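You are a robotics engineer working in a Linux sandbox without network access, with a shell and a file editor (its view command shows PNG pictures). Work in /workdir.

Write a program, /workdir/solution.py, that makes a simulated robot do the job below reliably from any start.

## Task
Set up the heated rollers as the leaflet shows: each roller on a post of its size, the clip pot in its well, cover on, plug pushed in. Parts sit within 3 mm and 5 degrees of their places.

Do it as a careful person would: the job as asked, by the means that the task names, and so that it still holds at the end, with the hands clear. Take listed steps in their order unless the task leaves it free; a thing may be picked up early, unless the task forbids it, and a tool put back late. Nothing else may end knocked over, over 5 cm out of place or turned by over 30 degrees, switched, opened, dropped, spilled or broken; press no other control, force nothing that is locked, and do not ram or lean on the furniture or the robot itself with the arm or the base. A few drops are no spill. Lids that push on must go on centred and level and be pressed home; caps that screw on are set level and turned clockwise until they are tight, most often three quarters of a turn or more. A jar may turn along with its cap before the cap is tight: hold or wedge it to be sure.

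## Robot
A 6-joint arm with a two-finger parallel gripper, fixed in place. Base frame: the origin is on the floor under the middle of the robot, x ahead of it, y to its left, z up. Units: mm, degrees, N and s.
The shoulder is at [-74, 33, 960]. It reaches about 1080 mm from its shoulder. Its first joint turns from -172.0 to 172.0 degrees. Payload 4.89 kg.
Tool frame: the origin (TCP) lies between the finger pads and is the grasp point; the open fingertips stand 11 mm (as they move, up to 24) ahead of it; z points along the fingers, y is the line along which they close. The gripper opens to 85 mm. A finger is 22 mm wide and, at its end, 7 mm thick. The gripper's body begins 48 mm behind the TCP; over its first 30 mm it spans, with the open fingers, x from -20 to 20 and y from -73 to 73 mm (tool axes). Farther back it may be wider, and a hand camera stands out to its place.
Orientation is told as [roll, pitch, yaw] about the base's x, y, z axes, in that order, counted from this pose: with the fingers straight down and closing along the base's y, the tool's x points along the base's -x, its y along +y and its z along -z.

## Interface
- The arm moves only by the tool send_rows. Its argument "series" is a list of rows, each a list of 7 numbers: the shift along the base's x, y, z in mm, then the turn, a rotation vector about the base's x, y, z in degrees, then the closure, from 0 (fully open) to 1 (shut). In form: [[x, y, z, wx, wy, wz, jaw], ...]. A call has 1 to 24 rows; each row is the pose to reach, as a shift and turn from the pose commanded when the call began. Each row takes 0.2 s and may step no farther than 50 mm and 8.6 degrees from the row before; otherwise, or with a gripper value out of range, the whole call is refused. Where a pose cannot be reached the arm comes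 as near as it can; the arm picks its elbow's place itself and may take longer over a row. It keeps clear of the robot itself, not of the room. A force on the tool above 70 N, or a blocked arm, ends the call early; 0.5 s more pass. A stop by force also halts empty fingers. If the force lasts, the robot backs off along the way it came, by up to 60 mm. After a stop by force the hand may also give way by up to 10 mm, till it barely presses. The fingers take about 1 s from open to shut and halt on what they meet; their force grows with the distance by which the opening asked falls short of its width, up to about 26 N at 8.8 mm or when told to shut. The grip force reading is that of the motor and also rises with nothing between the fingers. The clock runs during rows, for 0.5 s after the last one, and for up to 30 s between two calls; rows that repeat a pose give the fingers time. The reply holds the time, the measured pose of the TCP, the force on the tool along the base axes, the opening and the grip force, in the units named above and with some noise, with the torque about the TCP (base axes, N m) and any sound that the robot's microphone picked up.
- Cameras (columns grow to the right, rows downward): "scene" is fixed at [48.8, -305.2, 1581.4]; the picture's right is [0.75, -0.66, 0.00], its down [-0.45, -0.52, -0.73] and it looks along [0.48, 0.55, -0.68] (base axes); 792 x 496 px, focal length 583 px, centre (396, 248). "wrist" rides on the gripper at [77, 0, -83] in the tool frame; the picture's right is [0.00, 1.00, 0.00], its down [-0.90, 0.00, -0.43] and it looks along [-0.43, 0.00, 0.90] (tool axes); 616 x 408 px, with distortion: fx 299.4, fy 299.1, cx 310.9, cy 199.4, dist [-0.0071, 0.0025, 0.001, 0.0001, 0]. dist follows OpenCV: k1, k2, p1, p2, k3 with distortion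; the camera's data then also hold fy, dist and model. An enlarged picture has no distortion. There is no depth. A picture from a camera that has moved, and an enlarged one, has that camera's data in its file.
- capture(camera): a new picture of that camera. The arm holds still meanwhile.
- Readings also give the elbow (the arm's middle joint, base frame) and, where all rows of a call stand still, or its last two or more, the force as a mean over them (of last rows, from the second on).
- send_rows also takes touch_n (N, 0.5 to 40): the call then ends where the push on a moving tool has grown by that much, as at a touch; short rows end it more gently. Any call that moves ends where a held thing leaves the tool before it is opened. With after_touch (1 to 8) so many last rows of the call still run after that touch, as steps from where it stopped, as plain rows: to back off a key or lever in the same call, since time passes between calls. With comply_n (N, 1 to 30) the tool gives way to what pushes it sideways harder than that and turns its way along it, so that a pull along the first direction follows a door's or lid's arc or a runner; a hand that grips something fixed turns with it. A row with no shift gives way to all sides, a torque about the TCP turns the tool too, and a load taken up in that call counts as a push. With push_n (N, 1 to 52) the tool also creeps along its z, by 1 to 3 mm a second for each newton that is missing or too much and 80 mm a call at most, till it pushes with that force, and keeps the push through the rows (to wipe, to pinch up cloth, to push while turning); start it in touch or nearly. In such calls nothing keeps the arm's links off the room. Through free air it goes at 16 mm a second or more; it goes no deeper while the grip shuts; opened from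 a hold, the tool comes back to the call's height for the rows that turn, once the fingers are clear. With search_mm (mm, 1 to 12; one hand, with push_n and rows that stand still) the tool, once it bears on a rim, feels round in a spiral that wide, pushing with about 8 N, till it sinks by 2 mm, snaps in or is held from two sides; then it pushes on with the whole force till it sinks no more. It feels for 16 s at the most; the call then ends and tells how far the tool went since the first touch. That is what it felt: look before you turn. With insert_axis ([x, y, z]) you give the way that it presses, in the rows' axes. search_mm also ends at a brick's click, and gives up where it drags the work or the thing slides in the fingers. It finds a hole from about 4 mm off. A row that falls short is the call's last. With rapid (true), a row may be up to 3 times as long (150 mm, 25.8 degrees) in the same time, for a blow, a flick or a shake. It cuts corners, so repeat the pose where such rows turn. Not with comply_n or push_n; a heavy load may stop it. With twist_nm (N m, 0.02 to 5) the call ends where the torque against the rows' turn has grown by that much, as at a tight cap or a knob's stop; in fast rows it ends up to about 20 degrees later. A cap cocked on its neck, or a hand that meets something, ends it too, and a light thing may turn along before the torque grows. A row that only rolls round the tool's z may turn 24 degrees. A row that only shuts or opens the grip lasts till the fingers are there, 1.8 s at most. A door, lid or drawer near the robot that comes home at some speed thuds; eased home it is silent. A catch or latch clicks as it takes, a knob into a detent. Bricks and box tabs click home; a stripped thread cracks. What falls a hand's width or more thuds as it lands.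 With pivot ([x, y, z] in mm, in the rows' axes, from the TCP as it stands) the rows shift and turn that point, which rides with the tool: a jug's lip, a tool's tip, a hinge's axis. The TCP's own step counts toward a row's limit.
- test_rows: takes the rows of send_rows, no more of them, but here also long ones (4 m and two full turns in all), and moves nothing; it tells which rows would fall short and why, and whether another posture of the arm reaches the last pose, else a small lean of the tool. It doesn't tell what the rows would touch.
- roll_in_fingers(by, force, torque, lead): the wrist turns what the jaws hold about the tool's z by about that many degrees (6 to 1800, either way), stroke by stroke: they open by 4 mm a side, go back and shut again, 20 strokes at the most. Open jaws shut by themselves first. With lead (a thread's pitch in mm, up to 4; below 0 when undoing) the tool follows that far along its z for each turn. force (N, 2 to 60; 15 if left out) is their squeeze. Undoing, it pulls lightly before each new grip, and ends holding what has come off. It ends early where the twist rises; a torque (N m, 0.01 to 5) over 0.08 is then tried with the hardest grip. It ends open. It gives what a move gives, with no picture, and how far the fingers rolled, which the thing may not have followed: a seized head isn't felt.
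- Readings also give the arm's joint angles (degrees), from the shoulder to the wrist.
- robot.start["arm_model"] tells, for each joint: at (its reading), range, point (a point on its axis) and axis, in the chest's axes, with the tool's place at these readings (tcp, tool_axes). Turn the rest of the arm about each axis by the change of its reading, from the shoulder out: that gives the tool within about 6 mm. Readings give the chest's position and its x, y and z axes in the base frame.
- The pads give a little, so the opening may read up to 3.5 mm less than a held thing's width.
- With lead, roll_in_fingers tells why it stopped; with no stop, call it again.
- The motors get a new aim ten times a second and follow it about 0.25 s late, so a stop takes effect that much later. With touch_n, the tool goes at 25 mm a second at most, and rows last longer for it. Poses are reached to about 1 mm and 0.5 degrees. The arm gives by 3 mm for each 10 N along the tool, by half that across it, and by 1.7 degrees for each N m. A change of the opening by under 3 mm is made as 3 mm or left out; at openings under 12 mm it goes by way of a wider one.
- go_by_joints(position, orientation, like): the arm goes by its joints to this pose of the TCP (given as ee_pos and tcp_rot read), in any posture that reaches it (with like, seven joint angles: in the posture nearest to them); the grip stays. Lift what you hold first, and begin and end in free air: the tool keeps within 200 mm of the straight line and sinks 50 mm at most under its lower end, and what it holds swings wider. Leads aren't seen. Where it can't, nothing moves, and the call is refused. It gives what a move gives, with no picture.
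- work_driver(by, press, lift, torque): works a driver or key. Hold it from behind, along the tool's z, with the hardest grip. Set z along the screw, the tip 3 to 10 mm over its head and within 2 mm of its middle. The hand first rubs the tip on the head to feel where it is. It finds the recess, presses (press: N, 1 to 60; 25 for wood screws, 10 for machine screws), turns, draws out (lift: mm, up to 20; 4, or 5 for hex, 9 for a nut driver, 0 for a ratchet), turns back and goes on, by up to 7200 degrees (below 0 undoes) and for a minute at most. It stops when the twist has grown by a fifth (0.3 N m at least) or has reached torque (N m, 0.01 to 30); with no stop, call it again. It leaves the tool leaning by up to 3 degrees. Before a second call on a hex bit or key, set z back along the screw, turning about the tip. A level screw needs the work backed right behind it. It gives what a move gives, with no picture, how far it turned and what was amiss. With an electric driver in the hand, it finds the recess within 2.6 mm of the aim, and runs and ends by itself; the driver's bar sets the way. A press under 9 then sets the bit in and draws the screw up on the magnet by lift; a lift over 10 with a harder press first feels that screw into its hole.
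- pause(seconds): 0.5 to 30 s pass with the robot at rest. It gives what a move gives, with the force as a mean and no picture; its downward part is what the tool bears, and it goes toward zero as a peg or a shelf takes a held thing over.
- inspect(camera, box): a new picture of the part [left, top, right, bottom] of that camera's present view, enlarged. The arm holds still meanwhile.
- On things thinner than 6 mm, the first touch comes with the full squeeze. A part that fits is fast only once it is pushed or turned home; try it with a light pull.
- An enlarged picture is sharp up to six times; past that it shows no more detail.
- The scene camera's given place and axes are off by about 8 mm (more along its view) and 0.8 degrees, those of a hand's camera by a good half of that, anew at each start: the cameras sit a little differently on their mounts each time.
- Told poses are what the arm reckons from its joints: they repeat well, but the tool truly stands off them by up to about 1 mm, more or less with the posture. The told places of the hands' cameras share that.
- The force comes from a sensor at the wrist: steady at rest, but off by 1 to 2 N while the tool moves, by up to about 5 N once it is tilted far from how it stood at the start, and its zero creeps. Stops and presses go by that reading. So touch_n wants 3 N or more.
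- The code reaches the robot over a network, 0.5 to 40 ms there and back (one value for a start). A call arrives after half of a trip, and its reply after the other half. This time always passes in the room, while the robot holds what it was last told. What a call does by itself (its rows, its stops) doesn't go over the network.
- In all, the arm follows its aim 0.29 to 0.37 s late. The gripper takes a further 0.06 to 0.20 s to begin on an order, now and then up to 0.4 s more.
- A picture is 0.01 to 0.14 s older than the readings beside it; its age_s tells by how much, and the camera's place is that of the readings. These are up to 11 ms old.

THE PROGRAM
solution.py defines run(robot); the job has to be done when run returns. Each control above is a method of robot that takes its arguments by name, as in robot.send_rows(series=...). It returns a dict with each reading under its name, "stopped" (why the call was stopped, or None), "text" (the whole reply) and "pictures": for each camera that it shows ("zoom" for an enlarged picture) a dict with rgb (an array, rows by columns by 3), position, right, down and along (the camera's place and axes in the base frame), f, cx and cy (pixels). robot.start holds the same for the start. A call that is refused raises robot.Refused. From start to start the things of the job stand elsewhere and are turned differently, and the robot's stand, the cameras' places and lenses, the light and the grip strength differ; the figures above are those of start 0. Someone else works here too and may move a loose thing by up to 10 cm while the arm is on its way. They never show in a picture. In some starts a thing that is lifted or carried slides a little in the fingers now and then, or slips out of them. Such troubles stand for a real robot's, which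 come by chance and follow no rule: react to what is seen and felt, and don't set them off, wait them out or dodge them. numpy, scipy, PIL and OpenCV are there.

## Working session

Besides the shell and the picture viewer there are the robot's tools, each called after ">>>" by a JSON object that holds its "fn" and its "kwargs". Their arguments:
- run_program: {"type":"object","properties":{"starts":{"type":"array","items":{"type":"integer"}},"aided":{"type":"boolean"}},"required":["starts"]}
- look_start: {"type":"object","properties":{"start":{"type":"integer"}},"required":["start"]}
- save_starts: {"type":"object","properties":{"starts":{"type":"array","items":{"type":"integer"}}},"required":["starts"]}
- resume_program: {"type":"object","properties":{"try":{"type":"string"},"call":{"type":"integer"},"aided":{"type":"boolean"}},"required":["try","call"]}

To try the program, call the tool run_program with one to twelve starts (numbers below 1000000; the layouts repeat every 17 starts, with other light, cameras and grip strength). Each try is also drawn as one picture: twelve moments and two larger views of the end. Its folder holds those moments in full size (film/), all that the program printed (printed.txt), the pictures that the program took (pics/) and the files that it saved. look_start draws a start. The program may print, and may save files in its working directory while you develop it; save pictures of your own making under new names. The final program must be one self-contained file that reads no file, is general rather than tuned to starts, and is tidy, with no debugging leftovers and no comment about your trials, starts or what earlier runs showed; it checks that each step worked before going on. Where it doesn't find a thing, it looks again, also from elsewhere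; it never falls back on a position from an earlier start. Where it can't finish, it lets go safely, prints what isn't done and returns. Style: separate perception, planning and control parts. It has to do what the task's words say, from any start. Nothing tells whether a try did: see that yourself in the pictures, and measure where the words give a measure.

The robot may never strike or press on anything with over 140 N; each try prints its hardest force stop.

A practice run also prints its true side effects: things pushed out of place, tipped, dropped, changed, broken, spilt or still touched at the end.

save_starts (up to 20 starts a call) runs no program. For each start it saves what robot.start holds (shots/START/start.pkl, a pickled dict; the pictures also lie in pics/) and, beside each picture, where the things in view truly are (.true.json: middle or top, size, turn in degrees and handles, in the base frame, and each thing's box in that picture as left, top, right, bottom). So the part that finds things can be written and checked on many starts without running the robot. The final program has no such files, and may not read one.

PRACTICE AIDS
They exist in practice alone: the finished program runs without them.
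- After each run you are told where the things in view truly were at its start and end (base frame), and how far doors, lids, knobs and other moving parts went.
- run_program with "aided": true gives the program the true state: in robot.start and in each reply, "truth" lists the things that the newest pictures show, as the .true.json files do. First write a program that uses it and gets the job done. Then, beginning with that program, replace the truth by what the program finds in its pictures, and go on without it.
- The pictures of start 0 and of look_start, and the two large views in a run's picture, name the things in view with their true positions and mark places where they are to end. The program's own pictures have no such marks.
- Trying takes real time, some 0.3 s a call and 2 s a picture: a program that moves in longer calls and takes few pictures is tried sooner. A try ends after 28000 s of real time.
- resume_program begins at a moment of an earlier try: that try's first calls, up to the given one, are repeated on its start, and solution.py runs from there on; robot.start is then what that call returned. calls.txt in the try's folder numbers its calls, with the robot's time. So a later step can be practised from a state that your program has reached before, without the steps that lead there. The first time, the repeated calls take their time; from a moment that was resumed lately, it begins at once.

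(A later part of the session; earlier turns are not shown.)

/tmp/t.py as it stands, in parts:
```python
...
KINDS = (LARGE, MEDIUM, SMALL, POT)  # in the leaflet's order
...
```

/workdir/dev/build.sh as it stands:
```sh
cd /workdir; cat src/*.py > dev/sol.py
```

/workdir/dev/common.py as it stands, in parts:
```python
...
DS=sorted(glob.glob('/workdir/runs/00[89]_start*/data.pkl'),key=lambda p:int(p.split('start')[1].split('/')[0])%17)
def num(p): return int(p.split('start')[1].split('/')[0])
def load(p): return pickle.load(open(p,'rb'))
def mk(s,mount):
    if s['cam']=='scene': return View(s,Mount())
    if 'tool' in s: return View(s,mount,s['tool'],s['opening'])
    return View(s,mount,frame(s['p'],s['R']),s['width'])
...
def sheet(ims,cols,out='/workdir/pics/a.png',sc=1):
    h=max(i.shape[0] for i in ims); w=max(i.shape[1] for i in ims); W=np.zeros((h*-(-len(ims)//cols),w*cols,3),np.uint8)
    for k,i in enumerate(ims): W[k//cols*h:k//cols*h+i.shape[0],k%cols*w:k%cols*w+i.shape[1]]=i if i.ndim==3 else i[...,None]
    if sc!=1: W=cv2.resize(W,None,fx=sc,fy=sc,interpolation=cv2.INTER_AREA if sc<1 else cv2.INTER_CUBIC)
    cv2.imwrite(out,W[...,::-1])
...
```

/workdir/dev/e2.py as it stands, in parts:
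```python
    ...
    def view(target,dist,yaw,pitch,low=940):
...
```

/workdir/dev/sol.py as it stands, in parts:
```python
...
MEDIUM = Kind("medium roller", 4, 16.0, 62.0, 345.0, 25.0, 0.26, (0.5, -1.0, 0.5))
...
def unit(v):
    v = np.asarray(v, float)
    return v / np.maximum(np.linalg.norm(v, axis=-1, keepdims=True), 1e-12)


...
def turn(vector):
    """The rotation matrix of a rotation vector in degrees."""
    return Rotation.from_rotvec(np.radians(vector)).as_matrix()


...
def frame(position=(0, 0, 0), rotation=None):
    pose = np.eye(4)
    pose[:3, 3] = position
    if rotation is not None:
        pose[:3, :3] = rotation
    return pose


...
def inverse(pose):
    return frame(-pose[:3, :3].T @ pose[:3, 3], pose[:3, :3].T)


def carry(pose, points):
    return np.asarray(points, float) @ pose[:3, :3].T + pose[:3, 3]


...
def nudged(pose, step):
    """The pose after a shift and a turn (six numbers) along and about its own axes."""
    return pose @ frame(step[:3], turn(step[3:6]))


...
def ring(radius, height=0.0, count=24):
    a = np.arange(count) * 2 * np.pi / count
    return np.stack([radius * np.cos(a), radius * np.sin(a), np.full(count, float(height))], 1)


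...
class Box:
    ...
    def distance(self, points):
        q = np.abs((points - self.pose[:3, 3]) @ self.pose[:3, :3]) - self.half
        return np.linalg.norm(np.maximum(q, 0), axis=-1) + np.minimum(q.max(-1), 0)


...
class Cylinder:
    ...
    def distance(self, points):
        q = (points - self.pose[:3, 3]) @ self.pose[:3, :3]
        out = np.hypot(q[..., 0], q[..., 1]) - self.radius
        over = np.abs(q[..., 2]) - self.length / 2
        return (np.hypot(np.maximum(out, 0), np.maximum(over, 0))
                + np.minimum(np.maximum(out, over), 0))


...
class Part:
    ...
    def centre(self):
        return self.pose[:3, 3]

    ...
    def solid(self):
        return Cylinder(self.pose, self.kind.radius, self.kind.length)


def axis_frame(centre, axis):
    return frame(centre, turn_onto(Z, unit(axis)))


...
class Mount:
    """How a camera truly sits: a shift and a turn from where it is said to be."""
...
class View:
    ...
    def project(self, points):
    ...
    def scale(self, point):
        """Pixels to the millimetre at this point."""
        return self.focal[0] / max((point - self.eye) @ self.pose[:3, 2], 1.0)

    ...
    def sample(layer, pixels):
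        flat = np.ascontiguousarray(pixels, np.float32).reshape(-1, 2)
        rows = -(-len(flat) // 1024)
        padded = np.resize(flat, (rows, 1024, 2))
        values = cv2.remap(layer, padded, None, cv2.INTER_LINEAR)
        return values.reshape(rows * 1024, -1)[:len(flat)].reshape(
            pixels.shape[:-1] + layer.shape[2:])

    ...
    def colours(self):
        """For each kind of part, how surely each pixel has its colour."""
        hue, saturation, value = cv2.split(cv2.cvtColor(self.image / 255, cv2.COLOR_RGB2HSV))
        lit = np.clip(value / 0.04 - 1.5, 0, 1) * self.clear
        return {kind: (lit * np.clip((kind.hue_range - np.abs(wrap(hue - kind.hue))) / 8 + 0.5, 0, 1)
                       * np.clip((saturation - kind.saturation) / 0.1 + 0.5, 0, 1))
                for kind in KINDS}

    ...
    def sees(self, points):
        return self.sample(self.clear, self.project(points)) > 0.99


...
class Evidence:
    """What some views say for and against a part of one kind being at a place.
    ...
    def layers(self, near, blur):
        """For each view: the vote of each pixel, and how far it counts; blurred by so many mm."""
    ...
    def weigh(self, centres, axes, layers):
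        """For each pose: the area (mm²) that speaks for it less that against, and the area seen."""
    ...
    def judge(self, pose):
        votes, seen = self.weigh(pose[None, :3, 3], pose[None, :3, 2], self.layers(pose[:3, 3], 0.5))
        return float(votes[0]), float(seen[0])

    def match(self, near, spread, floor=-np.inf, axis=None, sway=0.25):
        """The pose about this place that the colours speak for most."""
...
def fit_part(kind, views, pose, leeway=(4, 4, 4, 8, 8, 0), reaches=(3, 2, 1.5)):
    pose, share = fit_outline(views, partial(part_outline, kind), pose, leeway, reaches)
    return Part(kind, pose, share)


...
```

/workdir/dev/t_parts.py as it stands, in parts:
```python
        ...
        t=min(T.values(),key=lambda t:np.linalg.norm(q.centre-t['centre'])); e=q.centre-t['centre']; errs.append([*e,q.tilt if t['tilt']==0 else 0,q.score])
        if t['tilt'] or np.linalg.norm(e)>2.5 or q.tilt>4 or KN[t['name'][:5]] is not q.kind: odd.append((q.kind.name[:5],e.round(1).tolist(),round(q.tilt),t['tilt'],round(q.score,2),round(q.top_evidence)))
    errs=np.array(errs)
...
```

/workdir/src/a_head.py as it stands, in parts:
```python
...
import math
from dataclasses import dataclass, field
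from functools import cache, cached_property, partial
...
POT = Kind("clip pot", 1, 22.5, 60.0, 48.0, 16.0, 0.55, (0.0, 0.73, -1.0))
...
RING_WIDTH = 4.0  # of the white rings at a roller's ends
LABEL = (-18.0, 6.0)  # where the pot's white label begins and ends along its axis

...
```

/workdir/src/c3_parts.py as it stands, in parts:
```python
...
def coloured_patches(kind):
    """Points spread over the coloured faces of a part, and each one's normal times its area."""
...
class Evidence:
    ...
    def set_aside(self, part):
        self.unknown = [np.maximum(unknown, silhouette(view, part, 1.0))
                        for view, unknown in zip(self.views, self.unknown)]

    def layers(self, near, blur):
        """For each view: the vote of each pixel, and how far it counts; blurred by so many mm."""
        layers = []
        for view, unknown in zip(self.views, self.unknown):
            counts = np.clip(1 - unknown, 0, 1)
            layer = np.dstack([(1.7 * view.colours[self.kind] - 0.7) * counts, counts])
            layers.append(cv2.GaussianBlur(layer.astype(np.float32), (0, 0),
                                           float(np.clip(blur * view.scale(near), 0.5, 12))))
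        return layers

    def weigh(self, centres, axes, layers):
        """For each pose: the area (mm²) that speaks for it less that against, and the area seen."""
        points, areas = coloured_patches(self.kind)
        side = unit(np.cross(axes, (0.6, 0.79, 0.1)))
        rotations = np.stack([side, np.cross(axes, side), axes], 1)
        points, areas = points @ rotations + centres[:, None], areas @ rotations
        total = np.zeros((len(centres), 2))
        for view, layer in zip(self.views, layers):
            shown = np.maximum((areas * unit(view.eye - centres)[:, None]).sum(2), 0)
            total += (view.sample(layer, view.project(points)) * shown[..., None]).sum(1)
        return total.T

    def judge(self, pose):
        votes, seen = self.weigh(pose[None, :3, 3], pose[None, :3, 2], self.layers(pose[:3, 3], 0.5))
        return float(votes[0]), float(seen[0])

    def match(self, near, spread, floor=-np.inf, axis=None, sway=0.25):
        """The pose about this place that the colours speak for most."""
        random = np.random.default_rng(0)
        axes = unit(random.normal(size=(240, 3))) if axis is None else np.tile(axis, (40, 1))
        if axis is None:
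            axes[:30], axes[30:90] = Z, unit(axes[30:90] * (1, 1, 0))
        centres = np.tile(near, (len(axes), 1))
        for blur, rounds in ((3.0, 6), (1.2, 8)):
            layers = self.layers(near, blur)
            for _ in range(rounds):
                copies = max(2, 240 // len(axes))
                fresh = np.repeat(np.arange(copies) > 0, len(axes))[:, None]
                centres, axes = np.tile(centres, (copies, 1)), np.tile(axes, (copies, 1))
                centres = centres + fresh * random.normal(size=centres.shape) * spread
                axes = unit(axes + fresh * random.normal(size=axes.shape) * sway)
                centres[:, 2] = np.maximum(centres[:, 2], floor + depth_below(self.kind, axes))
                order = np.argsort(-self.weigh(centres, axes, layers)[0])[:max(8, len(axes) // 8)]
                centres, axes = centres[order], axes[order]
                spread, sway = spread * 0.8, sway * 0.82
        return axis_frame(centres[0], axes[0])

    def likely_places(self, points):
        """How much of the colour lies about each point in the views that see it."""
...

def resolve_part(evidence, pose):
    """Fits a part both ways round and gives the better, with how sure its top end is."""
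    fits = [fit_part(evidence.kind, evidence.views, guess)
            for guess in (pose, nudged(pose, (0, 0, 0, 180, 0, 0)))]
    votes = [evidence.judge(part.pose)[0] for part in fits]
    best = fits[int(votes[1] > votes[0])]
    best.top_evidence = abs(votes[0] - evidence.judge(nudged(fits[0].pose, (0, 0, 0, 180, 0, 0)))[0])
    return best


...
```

View /workdir/pics/a.png

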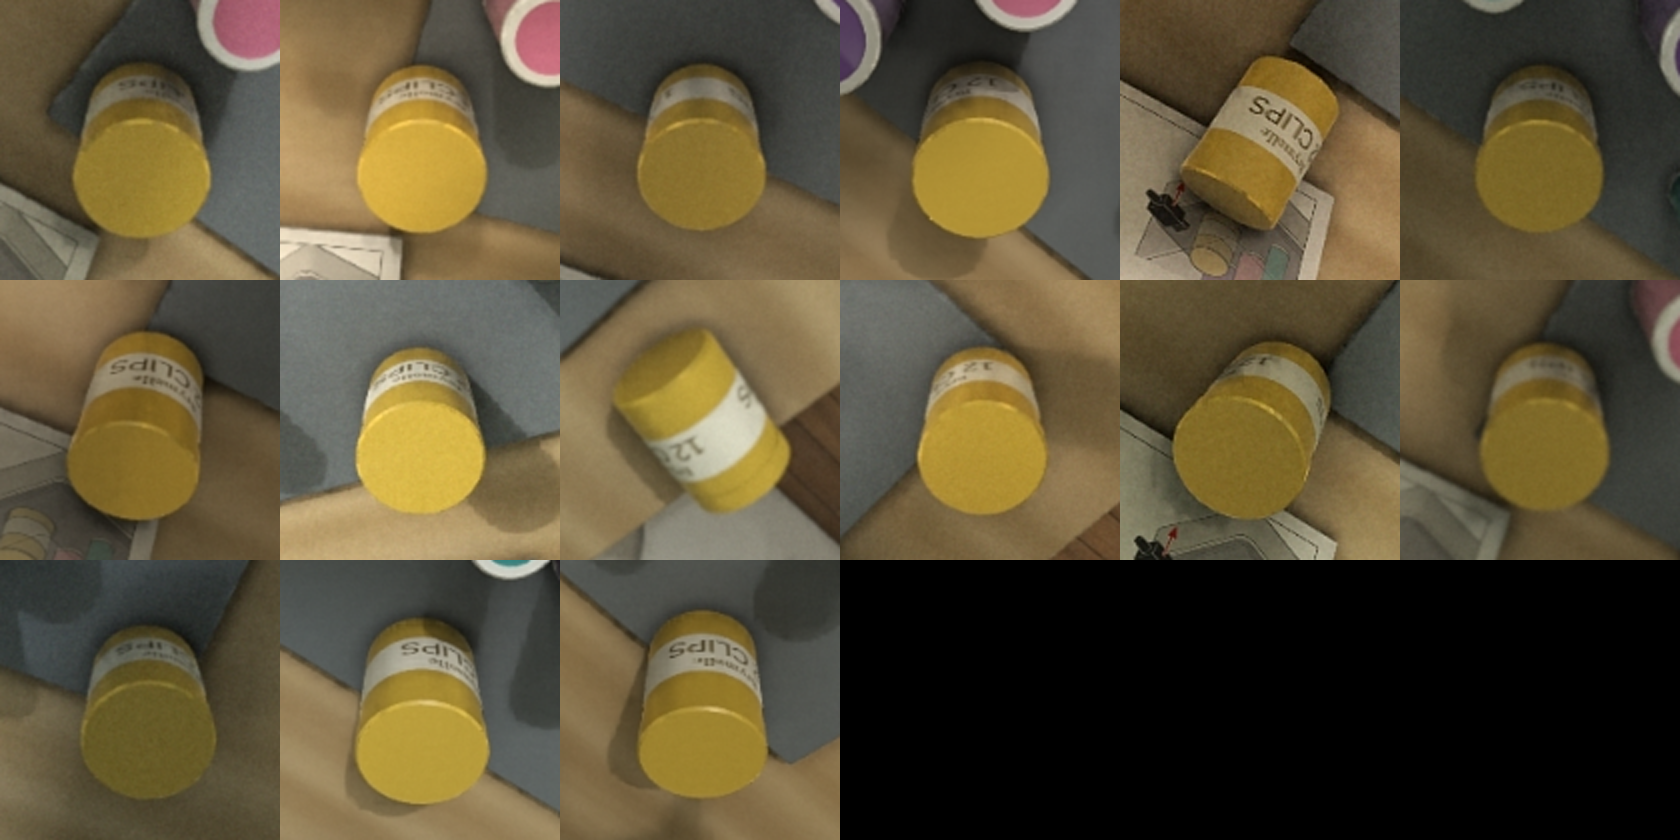

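```bash
cd /workdir/dev && sed -i 's/^LABEL = (-18.0, 6.0)/LABEL = (-14.0, 10.0)/' ../src/a_head.py && cat > t_geo2.py <<'E'
from common import *
C=pickle.load(open('cal.pkl','rb'))
for p in DS:
    if num(p) not in (21,42,40,44,31,50): continue
    D=load(p); m=Mount(); m.error=C[p][1]; H=C[p][0]
    sh=[s for s in D['shots'] if s['tag'] in('s0','s1','s2','close')]; vs=[mk(s,m) for s in sh]
    t=[t for s in sh for t in s['truth'] if t['name'][:5]=='clip '][0]
    ev=Evidence(POT,vs); pose=ev.match(np.array(t['centre']),4,740)
    for g in (pose,nudged(pose,(0,0,0,180,0,0))):
        q=fit_part(POT,vs,g); print(num(p),q.centre-t['centre'],round(q.tilt),t['tilt'],q.axis,round(q.score,2),ev.judge(q.pose))
    k=POT; pose=q.pose
    v=min(vs[3:],key=lambda v:np.linalg.norm(v.project(q.centre)-v.centre))
    eye=carry(inverse(pose),v.eye); d=unit(eye*(1,1,0)); zs=np.arange(-36,36,.25)
    a=sum(v.sample(v.image,v.project(carry(pose,turn(Z*a)@d*k.radius+zs[:,None]*Z))) for a in(-20,-10,0,10,20))/5; g=np.linalg.norm(np.gradient(a,axis=0),axis=1)
    print('    ',eye,[(zs[i].item(),round(g[i].item())) for i in range(1,len(zs)-1) if g[i]>g[i-1] and g[i]>=g[i+1] and g[i]>2])
E
python3 t_geo2.py
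```

```text
21 [ 1.36  1.09 -6.08] 63 49 [ 0.88 -0.11  0.45] 0.41 (6616.824029604728, 7037.078353975525)
21 [ 0.06  0.62 -2.88] 102 49 [-0.97  0.08 -0.21] 0.29 (4686.04582647326, 7801.741261180461)
     [-252.47   43.39   28.64] [(-35.5, 3), (-35.0, 3), (-31.0, 5), (-28.75, 2), (-22.5, 3), (-21.75, 4), (-20.0, 3), (-18.75, 3), (0.25, 9), (3.25, 3), (4.25, 5), (7.5, 7), (9.5, 9), (10.25, 9), (12.0, 4), (13.5, 2), (15.0, 4), (17.5, 6), (20.5, 10), (34.5, 21)]
40 [-0.07 -0.27  0.96] 13 15 [ 0.23 -0.01  0.97] 0.64 (7933.538974872737, 8474.843070402232)
40 [-0.94 -0.18 -0.27] 169 15 [-0.18  0.01 -0.98] 0.61 (7540.43092372074, 8556.615850928956)
     [-120.85   39.84 -187.58] [(-34.75, 4), (-14.5, 6), (-10.75, 3), (-9.5, 3), (-6.25, 4), (-2.75, 2), (-2.0, 3), (6.0, 2), (10.75, 5), (11.25, 5), (29.25, 4), (30.5, 4)]
42 [-0.19  0.35 -0.58] 91 89 [ 0.16  0.99 -0.02] 0.68 (7029.95505979813, 8362.55671492107)
42 [-0.56 -0.5  -0.95] 95 89 [-0.14 -0.99 -0.08] 0.51 (6735.584907606559, 8114.055486310874)
     [-99.29 192.82  90.84] [(-30.25, 7), (-12.25, 12), (-1.5, 3), (6.0, 2), (9.5, 13), (27.75, 7)]
44 [ 1.22 -0.81  0.16] 14 14 [ 0.09 -0.22  0.97] 0.63 (7844.832842601198, 8358.750843533277)
44 [ 0.18 -0.22 -0.62] 167 14 [-0.09  0.22 -0.97] 0.58 (7490.864036873121, 8237.49013328927)
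     [ -96.13   13.54 -198.66] [(-34.75, 5), (-14.5, 5), (9.25, 3), (10.0, 3), (10.75, 3), (27.75, 4), (28.5, 3), (29.75, 3)]
31 [ 1.17 -0.61  2.58] 2 0 [-0.03 -0.    1.  ] 0.66 (9058.918814742132, 11436.364054809761)
31 [ 1.22 -0.41  0.32] 177 0 [ 0.04  0.02 -1.  ] 0.59 (8162.665614228099, 11329.843822094228)
     [ -94.     75.74 -191.3 ] [(-33.25, 7), (-13.5, 8), (-2.25, 4), (-1.5, 4), (11.25, 7), (28.0, 2), (28.75, 2)]
50 [-0.2  -0.25 -0.02] 1 0 [-0.02 -0.01  1.  ] 0.67 (7261.409869649202, 8582.395224743013)
50 [-0.63 -0.52 -0.95] 176 0 [ 0.06  0.03 -1.  ] 0.6 (6480.194418025124, 8610.362232411288)
     [ -89.97  105.26 -182.37] [(-35.75, 6), (-32.75, 7), (-13.0, 8), (-9.5, 2), (-8.25, 3), (-5.5, 4), (-5.0, 4), (-1.25, 6), (6.75, 2), (7.25, 2), (11.25, 7), (28.25, 3), (29.0, 3)]
```

```bash
cd /workdir/dev && cat > t_geo3.py <<'E'
from common import *
C=pickle.load(open('cal.pkl','rb')); ims=[]
def unwrap(v,pose):
    eye=carry(inverse(pose),v.eye); a0=math.atan2(eye[1],eye[0]); a=a0+np.arange(-32,32,.15)/22.5; z=np.arange(36,-36,-.15)
    P=np.stack(np.broadcast_arrays(22.5*np.cos(a),22.5*np.sin(a),z[:,None]),-1); im=v.sample(v.image,v.project(carry(pose,P)))
    im=(im*200/np.percentile(im,98)).clip(0,255).astype(np.uint8)
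    for zz in range(-30,31,10): im[int((36-zz)/.15),200:225]=(255,0,0)
    return im
for p in DS:
    if num(p) not in (21,42,40,31): continue
    D=load(p); m=Mount(); m.error=C[p][1]; H=C[p][0]
    sh=[s for s in D['shots'] if s['tag'] in('s0','s1','s2','close')]; vs=[mk(s,m) for s in sh]
    t=[t for s in sh for t in s['truth'] if t['name'][:5]=='clip '][0]
    ax={21:(.75,-.09,.656),42:(.16,.99,.01),40:(.258,-.01,.966),31:Z}[num(p)]
    q=fit_part(POT,vs,axis_frame(np.array(t['centre']),ax),(1,1,.3,1,1,0)); print(q.centre-t['centre'],q.tilt,q.score)
    v=min(vs[3:],key=lambda v:np.linalg.norm(v.project(q.centre)-v.centre)); ims.append(unwrap(v,q.pose))
S5=load('../runs/005_start0/shots.pkl'); H,me=load('cal0.pkl'); m=Mount(); m.error=me
v=mk(S5[40],m); q=fit_part(POT,[v],frame((708,521,778.5)),(3,3,0,0,0,0)); ims.append(unwrap(v,q.pose))
S=load('../runs/007_start0/shots.pkl'); v=mk(S[4],m); q=fit_part(POT,[v],v.tool@frame((0,0,26),np.diag([1,-1,-1.])),(3,3,3,3,3,0),(12,8,4,2)); print(carry(inverse(v.tool),q.centre),q.tilt,q.score); ims.append(unwrap(v,q.pose))
sheet(ims,3)
E
python3 t_geo3.py
```

```text
[ 0.29 -0.55 -0.19] 49.8961449890334 0.43537414965986393
[ 0.09 -0.2   0.07] 14.163149386480193 0.6423611111111112
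[-0.39  0.12 -0.09] 90.0510341286143 0.6910299003322259
[1.81 0.29 0.36] 0.494259408258561 0.5249406175771971
[-0.86 -0.38 24.37] 1.0935454797677355 0.8846153846153846
```

View /workdir/pics/a.png

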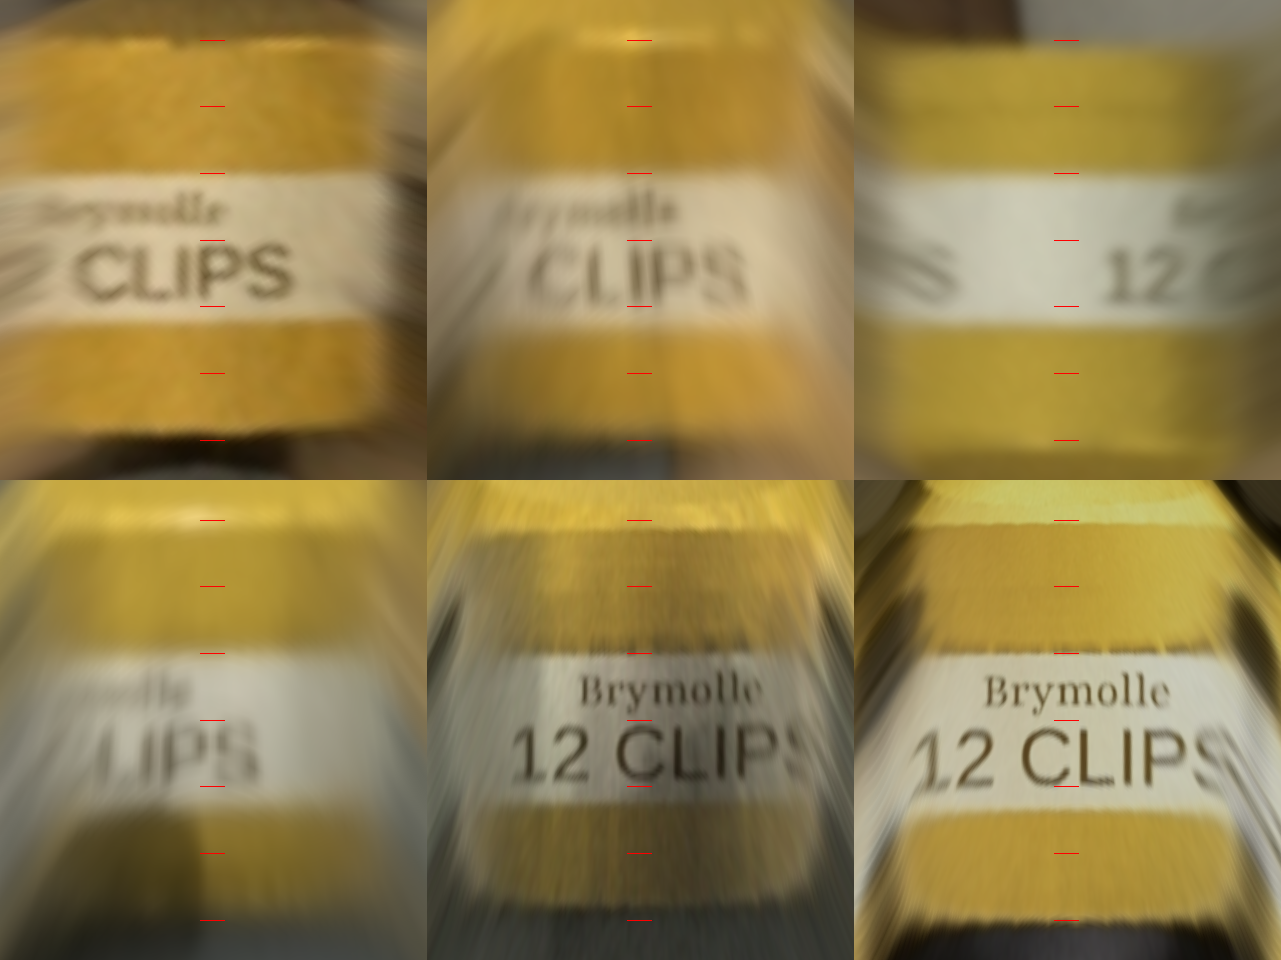

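```bash
cd /workdir && sed -i 's/^LABEL = (-14.0, 10.0)/LABEL = (-12.7, 10.0)/' src/a_head.py && python3 - <<'E'
s=open('src/c3_parts.py').read()
s=s.replace('''            shown = np.maximum((areas * unit(view.eye - centres)[:, None]).sum(2), 0)
''','''            shown = np.maximum((areas * unit(view.eye - centres)[:, None]).sum(2) - glancing, 0)
''').replace('''        points, areas = coloured_patches(self.kind)
''','''        points, areas = coloured_patches(self.kind)
        glancing = 0.3 * np.linalg.norm(areas, axis=1)  # seen so flat, a face only mirrors the room
''')
a=s.index('def resolve_part')
s=s[:a]+'''def label_vote(view, pose):
    """Above zero if the pot's label reads upright: its tall line lies just below its middle."""
    eye = carry(inverse(pose), view.eye)
    spokes = ring(1.0, 0.0, 280)
    spokes = spokes[spokes @ unit(eye) > 0.45]
    if len(spokes) == 0:
        return 0.0
    rows = np.linspace(-10, 10, 41)
    points = carry(pose, POT.radius * spokes + (rows + np.mean(LABEL))[:, None, None] * Z)
    light = view.sample(view.image, view.project(points))[..., 1]
    ink = np.clip(0.92 - light / np.maximum(np.percentile(light, 85, axis=0), 1), 0, 0.5)
    ink *= view.sees(points).all(0)
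    return float(-5 * ink.sum(1) @ (np.sign(rows) * (np.abs(rows) < 3.4)))


def resolve_part(evidence, pose):
    """Fits a part both ways round and gives the better, with how sure its top end is."""
    kind, views = evidence.kind, evidence.views
    first = fit_part(kind, views, pose)
    if kind is POT:
        other = fit_part(kind, views, nudged(first.pose, (0, 0, sum(LABEL), 180, 0, 0)))
        vote = sum(label_vote(view, first.pose) for view in views) + 400 * first.axis[2]
    else:
        other = fit_part(kind, views, nudged(first.pose, (0, 0, 0, 180, 0, 0)))
        vote = evidence.judge(first.pose)[0] - evidence.judge(other.pose)[0]
    return replace(first if vote > 0 else other, top_evidence=abs(vote))


def part_near(evidence, place, floor):
    """The part of the evidence's kind about this place, or None. Standing is tried first."""
    best, best_mark = None, 0.0
    for axis, sway in ((Z, 0.0), (None, 0.25)):
        part = resolve_part(evidence, evidence.match(place, 8.0, floor, axis, sway))
        votes, seen = evidence.judge(part.pose)
        if DEBUG: print('   ', part.kind.name, place, part.centre, round(part.tilt), round(part.score, 2), round(votes), round(votes / seen, 2), round(part.top_evidence))
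        if votes > 0.4 * seen and seen > 200 and part.score > 0.35:
            mark = part.score * math.sqrt(votes)
            if mark > best_mark:
                best, best_mark = part, mark
            if part.tilt < 3 and part.score > 0.6:
                break
    return best


def find_parts(kind, views, count, known, zone, floor):
    """Up to so many parts of the kind about the points of the zone, besides the known parts."""
    evidence = Evidence(kind, views, [part for part in known if part.kind is kind])
    found, open_places = [], np.ones(len(zone), bool)
    likely = evidence.likely_places(zone)
    for _ in range(count + 5):
        for part in (*known, *found):
            open_places &= part.solid.distance(zone) > 4
        best = np.argmax(likely * open_places)
        if len(found) == count or likely[best] * open_places[best] < 0.14:
            break
        open_places &= np.linalg.norm(zone - zone[best], axis=1) > 24
        part = part_near(evidence, zone[best], floor)
        if part and all(other.solid.distance(part.centre) > 4 for other in (*known, *found)):
            found.append(part)
            evidence.set_aside(part)
            likely = evidence.likely_places(zone)
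    return found
DEBUG = False
'''
open('src/c3_parts.py','w').write(s)
s=open('src/a_head.py').read()
s=s.replace("import dataclass, field","import dataclass, field, replace")
open('src/a_head.py','w').write(s)
E
cd dev; sed -i 's/round(q.score,2),round(q.top/round(float(q.score),2),round(q.top/' t_parts.py; python3 t_parts.py
```

```text
34 13 2.0 [-0.03 -0.07  0.69  0.86  0.71] 0.48 [('small', [-0.2, -0.1, 1.3], 90, 90, 0.81, 133), ('clip ', [2.6, -0.8, -2.8], 2, 0, 0.48, 631)]
35 13 2.9 [-0.41 -0.42  0.62  0.82  0.68] 0.62 []
36 13 1.7 [-1.3  -0.    1.61  0.77  0.68] 0.45 [('mediu', [0.3, -6.0, -6.8], 136, 23, 0.45, 175), ('small', [-1.7, -0.4, 1.9], 1, 0, 0.65, 277)]
37 13 1.7 [ 0.06 -0.23  1.15  0.59  0.71] 0.64 [('small', [0.4, -0.9, 0.8], 17, 18, 0.75, 249)]
21 13 1.7 [-0.35  0.7   0.98  0.43  0.72] 0.59 [('clip ', [-0.4, 1.0, -1.1], 57, 49, 0.59, 716)]
39 13 1.6 [ 0.43 -0.7   0.42  1.05  0.68] 0.61 [('small', [2.1, -1.0, -1.7], 1, 0, 0.71, 161), ('clip ', [3.5, 0.3, -4.2], 1, 0, 0.64, 619)]
40 13 1.7 [-1.15 -0.52  1.1   0.99  0.68] 0.63 [('clip ', [-0.5, -0.4, 0.4], 14, 15, 0.67, 621)]
41 13 1.8 [ 0.82 -1.08  0.18  0.68  0.75] 0.4 [('mediu', [1.0, -2.2, -0.1], 159, 22, 0.65, 51), ('small', [1.8, -7.7, -6.9], 137, 20, 0.4, 96)]
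42 13 2.4 [-1.13 -0.18  1.52  1.09  0.6 ] 0.55 [('mediu', [-1.4, 0.5, 2.2], 2, 0, 0.6, 578), ('small', [-1.2, -0.2, 2.3], 2, 0, 0.61, 309), ('clip ', [-1.1, -0.6, 1.3], 89, 89, 0.68, 177)]
43 13 1.8 [-0.15 -0.09  0.82  0.85  0.7 ] 0.61 [('small', [0.3, 0.0, 0.9], 91, 90, 0.85, 51)]
44 13 1.7 [-0.32 -0.58  0.82  0.55  0.72] 0.65 [('clip ', [0.6, -0.7, 0.3], 15, 14, 0.7, 637)]
45 13 2.8 [-2.1   0.74  2.47  1.26  0.58] 0.5 [('large', [-2.0, 0.7, 2.3], 1, 0, 0.56, 1244), ('large', [-2.1, 1.6, 2.5], 2, 0, 0.54, 1102), ('large', [-2.5, 0.3, 2.0], 1, 0, 0.58, 916), ('mediu', [-4.1, 3.6, 2.2], 6, 0, 0.55, 740), ('mediu', [-2.7, 3.0, 2.7], 4, 0, 0.6, 752), ('mediu', [-1.5, -0.2, 2.8], 1, 0, 0.62, 671), ('mediu', [-2.2, 0.4, 2.7], 1, 0, 0.61, 801), ('small', [-2.1, 0.1, 2.7], 91, 90, 0.71, 55), ('small', [-1.7, 0.2, 2.4], 1, 0, 0.54, 245), ('small', [-1.9, 1.8, 2.7], 3, 0, 0.58, 274), ('small', [-2.4, 0.8, 2.5], 1, 0, 0.5, 216), ('clip ', [6.6, -4.6, -0.2], 23, 0, 0.51, 369)]
29 13 1.8 [-0.63  0.86 -0.02  0.93  0.69] 0.6 [('mediu', [1.2, 1.1, -0.8], 159, 21, 0.6, 73), ('small', [-0.6, 0.3, -0.7], 91, 90, 0.72, 1), ('clip ', [-1.3, 3.2, -1.5], 1, 0, 0.73, 574)]
31 13 2.1 [ 0.68 -1.06  1.95  0.5   0.71] 0.61 [('large', [1.0, -1.2, 2.0], 90, 90, 0.83, 212), ('large', [0.6, -1.4, 2.2], 1, 0, 0.65, 1275), ('large', [0.6, -1.5, 1.9], 1, 0, 0.61, 1350), ('mediu', [0.9, -0.3, 1.3], 91, 90, 0.88, 1), ('mediu', [0.7, -1.1, 0.8], 157, 23, 0.75, 202), ('mediu', [0.5, -1.6, 2.1], 1, 0, 0.71, 834), ('small', [1.0, -1.0, 2.1], 91, 90, 0.9, 72), ('small', [0.7, -1.6, 2.3], 1, 0, 0.65, 351)]
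50 13 2.0 [-1.13 -0.81  0.45  0.56  0.73] 0.62 [('large', [-1.0, -0.6, 1.0], 90, 90, 0.79, 0), ('large', [-0.8, -1.6, 0.8], 91, 90, 0.85, 238), ('small', [-1.4, -0.3, 1.4], 91, 90, 0.82, 44)]
```

```bash
cd /workdir/dev && cat > t_crop.py <<'E'
from common import *
C=pickle.load(open('cal.pkl','rb')); ims=[]
for p in DS:
    if num(p) not in (36,41,29,45): continue
    D=load(p); m=Mount(); m.error=C[p][1]
    sh=[s for s in D['shots'] if s['tag'] in('s0','s1','s2')]
    T={tuple(t['centre']):t for s in sh for t in s['truth'] if 'hair' in t['name'] and 5<t['tilt']<60 or (num(p)==45 and 'pot' in t['name'])}
    for c in T:
        for s in sh:
            v=mk(s,m); u=v.project(np.array(c)); ims.append(cv2.resize(cv2.getRectSubPix(s['rgb'],(90,90),tuple(u.tolist())),None,fx=3,fy=3,interpolation=cv2.INTER_CUBIC))
sheet(ims,6)
E
python3 t_crop.py
```

```text
(no output)
```

View /workdir/pics/a.png

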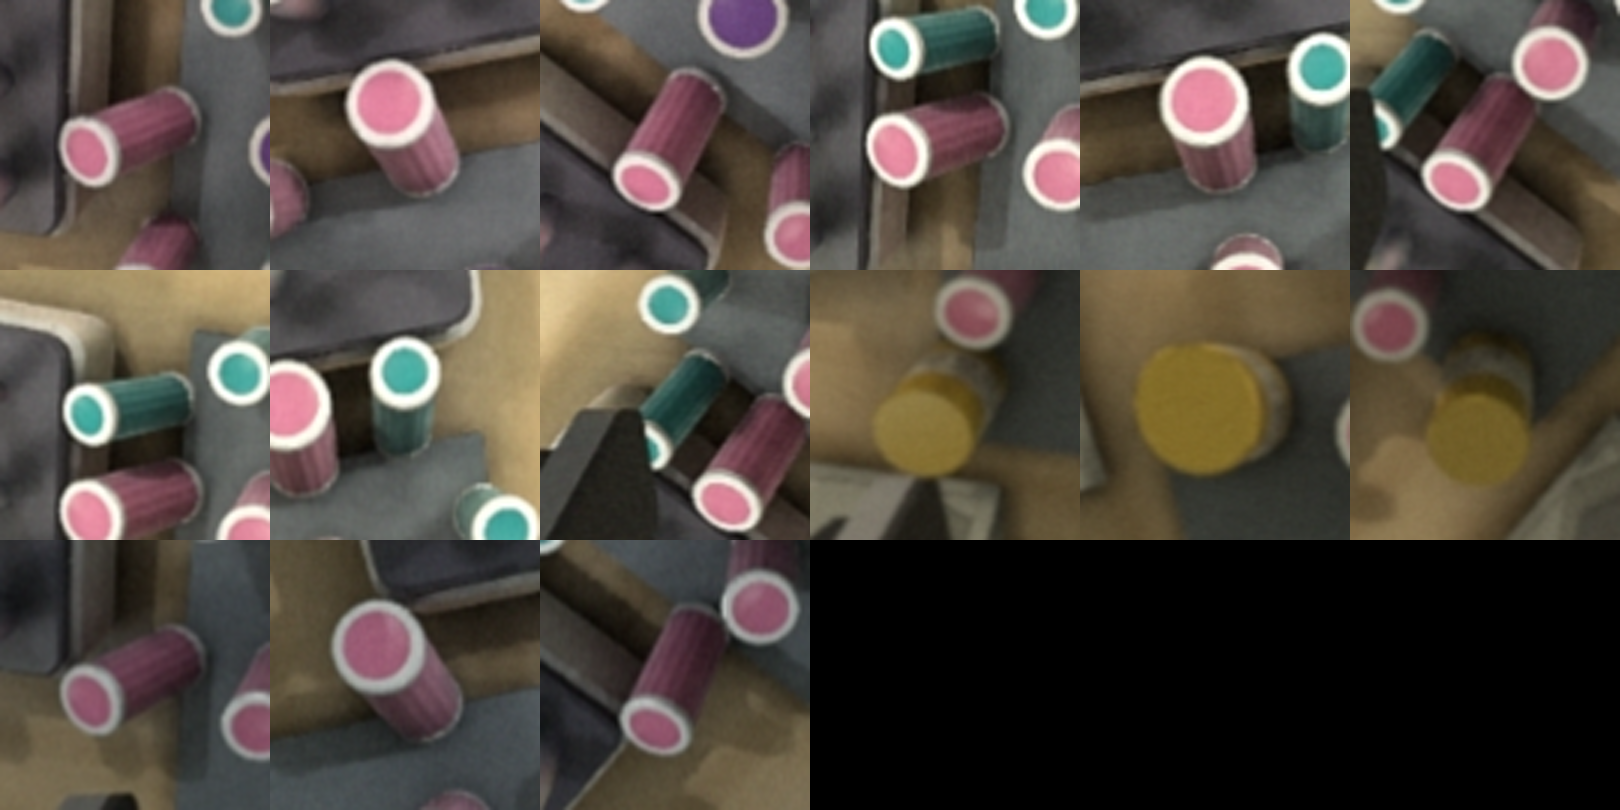

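```bash
cd /workdir && python3 - <<'E'
s=open('src/c3_parts.py').read()
s=s.replace('''        axes = unit(random.normal(size=(240, 3))) if axis is None else np.tile(axis, (40, 1))
        if axis is None:
            axes[:30], axes[30:90] = Z, unit(axes[30:90] * (1, 1, 0))
''','''        axes = unit(random.normal(size=(240, 3))) if axis is None else np.tile(axis, (40, 1))
        if axis is None:
            axes[:60, 2] = 0
            axes = unit(axes * np.where(axes[:, 2:] < 0, -1, 1))
''')
a=s.index('def resolve_part'); b=s.index('def find_parts')
s=s[:a]+'''def top_vote(kind, views, pose):
    """Above zero if the part is the way round that the pose says: a roller's top is coloured."""
    if kind is POT:
        return sum(label_vote(view, pose) for view in views) + 400 * pose[2, 2]
    vote, disc = 0.0, kind.radius - RING_WIDTH
    for view, end in itertools.product(views, (1, -1)):
        face = carry(pose, np.concatenate([ring(share * disc, end * kind.length / 2, 6)
                                           for share in (0.25, 0.55)]))
        shown = end * pose[:3, 2] @ unit(view.eye - face[0]) - 0.2
        pixels = view.project(face)
        counts = view.sample(view.clear - sum(
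            view.colours[other] for other in KINDS if other is not kind), pixels).clip(0, 1)
        colour = np.mean((2 * view.sample(view.colours[kind], pixels) - 1) * counts)
        vote += end * max(shown, 0) * colour * 700
    return vote


def resolve_part(kind, views, pose, leeway=(4, 4, 4, 8, 8, 0)):
    """Fits a part, and turns it end for end if its top proves to be at the other end."""
    part = fit_part(kind, views, pose, leeway)
    vote = top_vote(kind, views, part.pose)
    if vote < 0:
        shift = sum(LABEL) if kind is POT else 0.0
        part = fit_part(kind, views, nudged(part.pose, (0, 0, shift, 180, 0, 0)), leeway)
    return replace(part, top_evidence=abs(vote))


def part_near(evidence, place, floor):
    """The part of the evidence's kind about this place, or None. Standing is tried first."""
    def mark_of(part):
        votes, seen = evidence.judge(part.pose)
        if DEBUG: print('   ', part.kind.name, place, part.centre, round(part.tilt), round(part.score, 2), round(votes), round(votes / seen, 2), round(part.top_evidence))
        good = votes > 0.4 * seen and seen > 200 and part.score > 0.35
        return part.score * math.sqrt(votes) if good else 0.0

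    resolve = partial(resolve_part, evidence.kind, evidence.views)
    parts = [resolve(evidence.match(place, 8.0, floor, Z, 0.0))]
    marks = [1.1 * mark_of(parts[0])]
    if not (marks[0] and parts[0].tilt < 3 and parts[0].score > 0.62):
        free = evidence.match(place, 8.0, floor)
        for pose in (free, evidence.match(free[:3, 3], 4.0, floor, -free[:3, 2], 0.2)):
            parts.append(resolve(pose))
            marks.append(mark_of(parts[-1]))
    return parts[np.argmax(marks)] if max(marks) else None


'''+s[b:]
open('src/c3_parts.py','w').write(s)
E
cd dev; sed -i 's/np.linalg.norm(e)>2.5/np.linalg.norm(e)>4/' t_parts.py; python3 t_parts.py
```

```text
34 13 2.1 [-0.03 -0.08  0.69  0.86  0.71] 0.48 [('small', [-0.1, -0.1, 1.2], 90, 90, 0.82, 638)]
35 13 3.4 [-0.41 -0.42  0.54  0.82  0.68] 0.62 []
36 13 1.8 [-1.3  -0.    1.61  0.77  0.68] 0.46 [('mediu', [0.3, -5.6, -6.2], 138, 23, 0.46, 290)]
37 13 1.7 [ 0.06 -0.23  1.15  0.59  0.71] 0.64 [('small', [0.4, -0.9, 1.0], 17, 18, 0.76, 1219)]
21 13 1.7 [-0.27  0.7   0.98  0.43  0.72] 0.63 [('clip ', [0.9, 1.3, 0.1], 51, 49, 0.63, 788)]
39 13 1.7 [ 0.43 -0.7   0.42  1.05  0.68] 0.61 [('clip ', [3.5, 0.3, -4.2], 1, 0, 0.64, 619)]
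40 13 1.7 [-1.15 -0.52  1.1   0.99  0.68] 0.63 [('clip ', [-0.5, -0.4, 0.4], 14, 15, 0.67, 621)]
41 13 1.9 [ 0.78 -1.05  0.27  0.68  0.75] 0.44 [('mediu', [2.1, -7.6, -3.8], 8, 22, 0.44, 1338), ('small', [0.7, -0.6, 0.5], 20, 20, 0.77, 904)]
42 13 3.2 [-1.13 -0.18  1.52  1.11  0.6 ] 0.54 [('clip ', [-1.1, -0.6, 1.3], 89, 89, 0.7, 182)]
43 13 1.9 [-0.15 -0.09  0.62  0.85  0.7 ] 0.61 [('small', [0.6, 0.1, 0.6], 91, 90, 0.85, 292)]
44 13 1.8 [-0.32 -0.58  0.82  0.55  0.72] 0.65 [('clip ', [1.2, -1.1, -0.5], 14, 14, 0.69, 643)]
45 13 3.8 [-1.86  0.73  2.4   1.24  0.55] 0.5 [('mediu', [-2.9, 2.7, 2.2], 4, 0, 0.54, 1430), ('mediu', [-2.3, 2.5, 2.6], 3, 0, 0.6, 1510), ('small', [-1.9, 0.2, 2.5], 92, 90, 0.71, 315), ('clip ', [6.0, -4.0, 1.2], 22, 0, 0.53, 367)]
29 13 1.9 [-0.67  0.83 -0.02  0.93  0.69] 0.41 [('mediu', [6.1, -1.2, -4.9], 9, 21, 0.41, 1218), ('small', [-0.7, 0.5, -0.4], 89, 90, 0.74, 1)]
31 13 2.4 [ 0.68 -1.24  1.95  0.5   0.7 ] 0.4 [('large', [0.8, -1.2, 2.1], 90, 90, 0.86, 381), ('mediu', [0.9, -0.3, 1.2], 91, 90, 0.88, 13), ('mediu', [2.5, -7.0, -10.0], 134, 23, 0.4, 174), ('small', [1.0, -1.0, 2.0], 91, 90, 0.91, 357)]
50 13 2.0 [-1.13 -0.81  0.45  0.56  0.73] 0.62 [('large', [-0.9, -0.6, 1.1], 90, 90, 0.81, 15), ('large', [-0.9, -1.5, 0.5], 91, 90, 0.84, 416), ('small', [-1.4, -0.3, 1.4], 92, 90, 0.8, 184)]
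```

```bash
cd /workdir/dev && cat > t_m.py <<'E'
from common import *
C=pickle.load(open('cal.pkl','rb')); ims=[]
for p in DS:
    if num(p) not in (36,41,29,31): continue
    D=load(p); m=Mount(); m.error=C[p][1]; H=C[p][0]
    sh=[s for s in D['shots'] if s['tag'] in('s0','s1','s2')]; vs=[mk(s,m) for s in sh]
    t=[t for s in sh for t in s['truth'] if 'mediu' in t['name'] and 5<t['tilt']<60][0]
    ev=Evidence(MEDIUM,vs); tp=axis_frame(np.array(t['centre']),turn(H[:3,1]*t['tilt'])@Z); q=fit_part(MEDIUM,vs,tp)
    print(num(p),'true',q.centre,q.axis,q.score,ev.judge(q.pose),ev.weigh(q.centre[None],q.axis[None],ev.layers(q.centre,3.)).T,ev.weigh(q.centre[None],q.axis[None],ev.layers(q.centre,1.2)).T)
    for k in range(3):
        g=ev.match(q.centre+np.random.normal(size=3)*6,8,740); print('   ',g[:3,3],g[:3,2],ev.judge(g),ev.weigh(g[None,:3,3],g[None,:3,2],ev.layers(q.centre,3.)).T,ev.weigh(g[None,:3,3],g[None,:3,2],ev.layers(q.centre,1.2)).T)
E
python3 t_m.py
```

```text
36 true [676.73 228.09 778.4 ] [ 0.01 -0.4   0.91] 0.7839506172839507 (1731.1751351721136, 1865.8463586068733) [[1275.26 1865.84]] [[1620.03 1865.85]]
    [677.48 229.4  770.93] [ 0.4  -0.85  0.35] (1726.9927291211775, 2885.6589362672435) [[1303.56 2885.61]] [[1632.15 2885.65]]
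    [677.81 229.69 770.05] [ 0.42 -0.84  0.34] (1756.0432413472222, 2888.3811591349217) [[1284.92 2888.31]] [[1632.27 2888.36]]
    [678.05 229.55 770.77] [ 0.39 -0.85  0.36] (1745.8735252240522, 2886.569567847093) [[1293.13 2886.52]] [[1634.28 2886.56]]
41 true [ 603.67 -323.21  776.83] [ 0.   -0.38  0.93] 0.7384615384615385 (1583.9040689963288, 1732.5250828675266) [[1113.52 1732.43]] [[1451.39 1732.53]]
    [ 607.26 -331.13  768.33] [ 0.23 -0.86  0.45] (1557.9155740425385, 2863.383966051391) [[1177.86 2862.86]] [[1441.   2863.16]]
    [ 607.62 -331.76  770.06] [-0.25  0.83 -0.5 ] (1588.9735093823474, 2743.461930202452) [[1205.38 2742.84]] [[1485.12 2743.12]]
    [ 607.15 -330.9   767.88] [ 0.25 -0.87  0.43] (1547.9739757476425, 2875.045614308412) [[1182.39 2874.49]] [[1441.52 2874.69]]
29 true [499.15 538.31 775.95] [ 0.27 -0.25  0.93] 0.7323076923076923 (1605.740254146786, 1876.9036929541267) [[1157.16 1876.9 ]] [[1495.62 1876.9 ]]
    [499.19 539.59 769.48] [ 0.83 -0.41  0.37] (1497.4099784198484, 2883.4263596688397) [[1081.86 2883.43]] [[1381.19 2883.43]]
    [502.31 538.15 769.97] [-0.72  0.46 -0.53] (1473.871934044586, 2770.534206534877) [[1140.42 2770.53]] [[1390.22 2770.53]]
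    [499.07 538.65 775.67] [ 0.28 -0.26  0.92] (1624.2777263159223, 1919.6290276548382) [[1163.78 1919.63]] [[1505.83 1919.63]]
31 true [662.59 427.52 778.43] [-0.   -0.4   0.92] 0.7849829351535836 (1744.5550464729731, 1877.5463977167692) [[1319.12 1878.37]] [[1645.3  1878.39]]
    [664.26 421.51 772.77] [-0.11  0.78 -0.61] (1694.6545074251335, 2562.1924914361443) [[1412.   2555.94]] [[1639.05 2562.59]]
    [662.41 427.3  777.85] [ 0.02 -0.42  0.91] (1752.939130495207, 1939.69728717322) [[1332.54 1938.25]] [[1655.88 1939.1 ]]
    [664.64 420.86 770.89] [ 0.12 -0.81  0.57] (1626.2938172898503, 2710.6316062354545) [[1363.2  2711.16]] [[1566.72 2712.35]]
```

```bash
cd /workdir && python3 - <<'E'
s=open('src/c3_parts.py').read()
a=s.index('    def layers(self'); b=s.index('    def match(')
s=s[:a]+'''    def layers(self, near, blur):
        """For each view, how far each pixel speaks for and against; blurred by so many mm."""
        layers = []
        for view, unknown in zip(self.views, self.unknown):
            colour, counts = view.colours[self.kind], np.clip(1 - unknown, 0, 1)
            layer = np.dstack([colour * counts, (1 - colour) * counts]).astype(np.float32)
            sigma = float(np.clip(blur * view.scale(near), 0.5, 12))
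            layers.append(cv2.GaussianBlur(layer, (0, 0), sigma))
        return layers

    def weigh(self, centres, axes, layers):
        """For each pose, the area (mm²) that speaks for it and the area that speaks against."""
        points, areas = coloured_patches(self.kind)
        glancing = 0.3 * np.linalg.norm(areas, axis=1)  # seen so flat, a face may lose its colour
        side = unit(np.cross(axes, (0.6, 0.79, 0.1)))
        rotations = np.stack([side, np.cross(axes, side), axes], 1)
        points, areas = points @ rotations + centres[:, None], areas @ rotations
        pro, contra = np.zeros((2, len(centres)))
        for view, layer in zip(self.views, layers):
            shown = (areas * unit(view.eye - centres)[:, None]).sum(2)
            votes = view.sample(layer, view.project(points))
            pro += (votes[..., 0] * np.maximum(shown, 0)).sum(1)
            contra += (votes[..., 1] * np.maximum(shown - glancing, 0)).sum(1)
        return pro, contra

    def judge(self, pose):
        centre, axis = pose[:3, 3], pose[:3, 2]
        pro, contra = self.weigh(centre[None], axis[None], self.layers(centre, 0.5))
        return float(pro[0]), float(contra[0])

'''+s[b:]
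s=s.replace('''                order = np.argsort(-self.weigh(centres, axes, layers)[0])[:max(8, len(axes) // 8)]
''','''                pro, contra = self.weigh(centres, axes, layers)
                order = np.argsort(1.3 * contra - pro)[:max(8, len(axes) // 8)]
''')
s=s.replace('''        votes, seen = evidence.judge(part.pose)
''','''        pro, contra = evidence.judge(part.pose)
''').replace("round(votes), round(votes / seen, 2)","round(pro), round(contra)").replace('''        good = votes > 0.4 * seen and seen > 200 and part.score > 0.35
        return part.score * math.sqrt(votes) if good else 0.0''','''        good = pro > 2 * contra and pro > 250 and part.score > 0.35
        return part.score * math.sqrt(pro - contra) if good else 0.0''')
open('src/c3_parts.py','w').write(s)
E
cd dev;  python3 t_parts.py
```

```text
34 13 1.9 [-0.01 -0.08  0.65  0.89  0.71] 0.55 [('small', [-0.1, -0.1, 1.2], 91, 90, 0.81, 644)]
35 13 1.4 [-0.39 -0.41  0.7   0.81  0.68] 0.65 []
36 13 1.5 [-1.34 -0.03  1.68  0.79  0.69] 0.65 [('mediu', [-1.3, 0.1, 2.3], 24, 23, 0.79, 1078)]
37 13 1.4 [ 0.05 -0.24  1.13  0.59  0.71] 0.64 [('small', [0.5, -1.2, 0.5], 17, 18, 0.74, 1248)]
21 13 1.4 [-0.25  0.65  0.91  0.44  0.72] 0.61 [('clip ', [1.2, 1.1, -0.3], 52, 49, 0.61, 792)]
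39 13 1.5 [ 0.45 -0.71  0.35  1.05  0.67] 0.61 [('clip ', [2.7, 0.2, -3.2], 1, 0, 0.65, 625)]
40 13 1.5 [-1.16 -0.52  1.09  0.95  0.68] 0.62 [('clip ', [-0.5, -0.6, 0.6], 14, 15, 0.66, 624)]
41 13 1.6 [ 0.69 -1.04  0.36  0.7   0.76] 0.72 [('mediu', [0.7, -1.2, 0.8], 22, 22, 0.74, 1163), ('small', [0.8, -0.6, 0.6], 20, 20, 0.81, 903)]
42 13 2.6 [-1.11 -0.18  1.42  1.16  0.6 ] 0.54 [('clip ', [-1.1, -0.5, 1.1], 89, 89, 0.69, 179)]
43 13 1.6 [-0.16 -0.11  0.65  0.86  0.7 ] 0.61 [('small', [0.6, 0.1, 0.3], 91, 90, 0.85, 298)]
44 13 1.5 [-0.36 -0.53  0.83  0.54  0.72] 0.66 [('clip ', [1.3, -1.2, -0.8], 14, 14, 0.67, 640)]
45 13 3.2 [-2.04  0.75  2.43  1.14  0.58] 0.46 [('mediu', [-2.7, 2.6, 2.0], 4, 0, 0.54, 1432), ('mediu', [-2.2, 2.5, 2.7], 3, 0, 0.59, 1511), ('small', [-1.9, 0.2, 2.4], 91, 90, 0.71, 318)]
29 13 1.7 [-0.62  0.85 -0.02  0.92  0.7 ] 0.66 [('mediu', [0.2, 1.3, -0.2], 22, 21, 0.74, 1061), ('small', [-0.6, 0.4, -0.5], 89, 90, 0.73, 0)]
31 13 2.2 [ 0.62 -1.07  1.84  0.55  0.7 ] 0.61 [('large', [1.1, -1.2, 1.8], 90, 90, 0.85, 384), ('mediu', [0.9, -0.2, 1.2], 91, 90, 0.89, 13), ('mediu', [0.6, -0.5, 1.5], 23, 23, 0.8, 896), ('small', [0.9, -0.9, 1.8], 91, 90, 0.9, 366)]
50 13 1.8 [-1.02 -0.81  0.42  0.57  0.72] 0.62 [('large', [-0.9, -0.7, 1.2], 90, 90, 0.81, 14), ('large', [-0.9, -1.5, 0.6], 91, 90, 0.84, 419), ('small', [-1.4, -0.3, 1.4], 91, 90, 0.79, 183)]
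```

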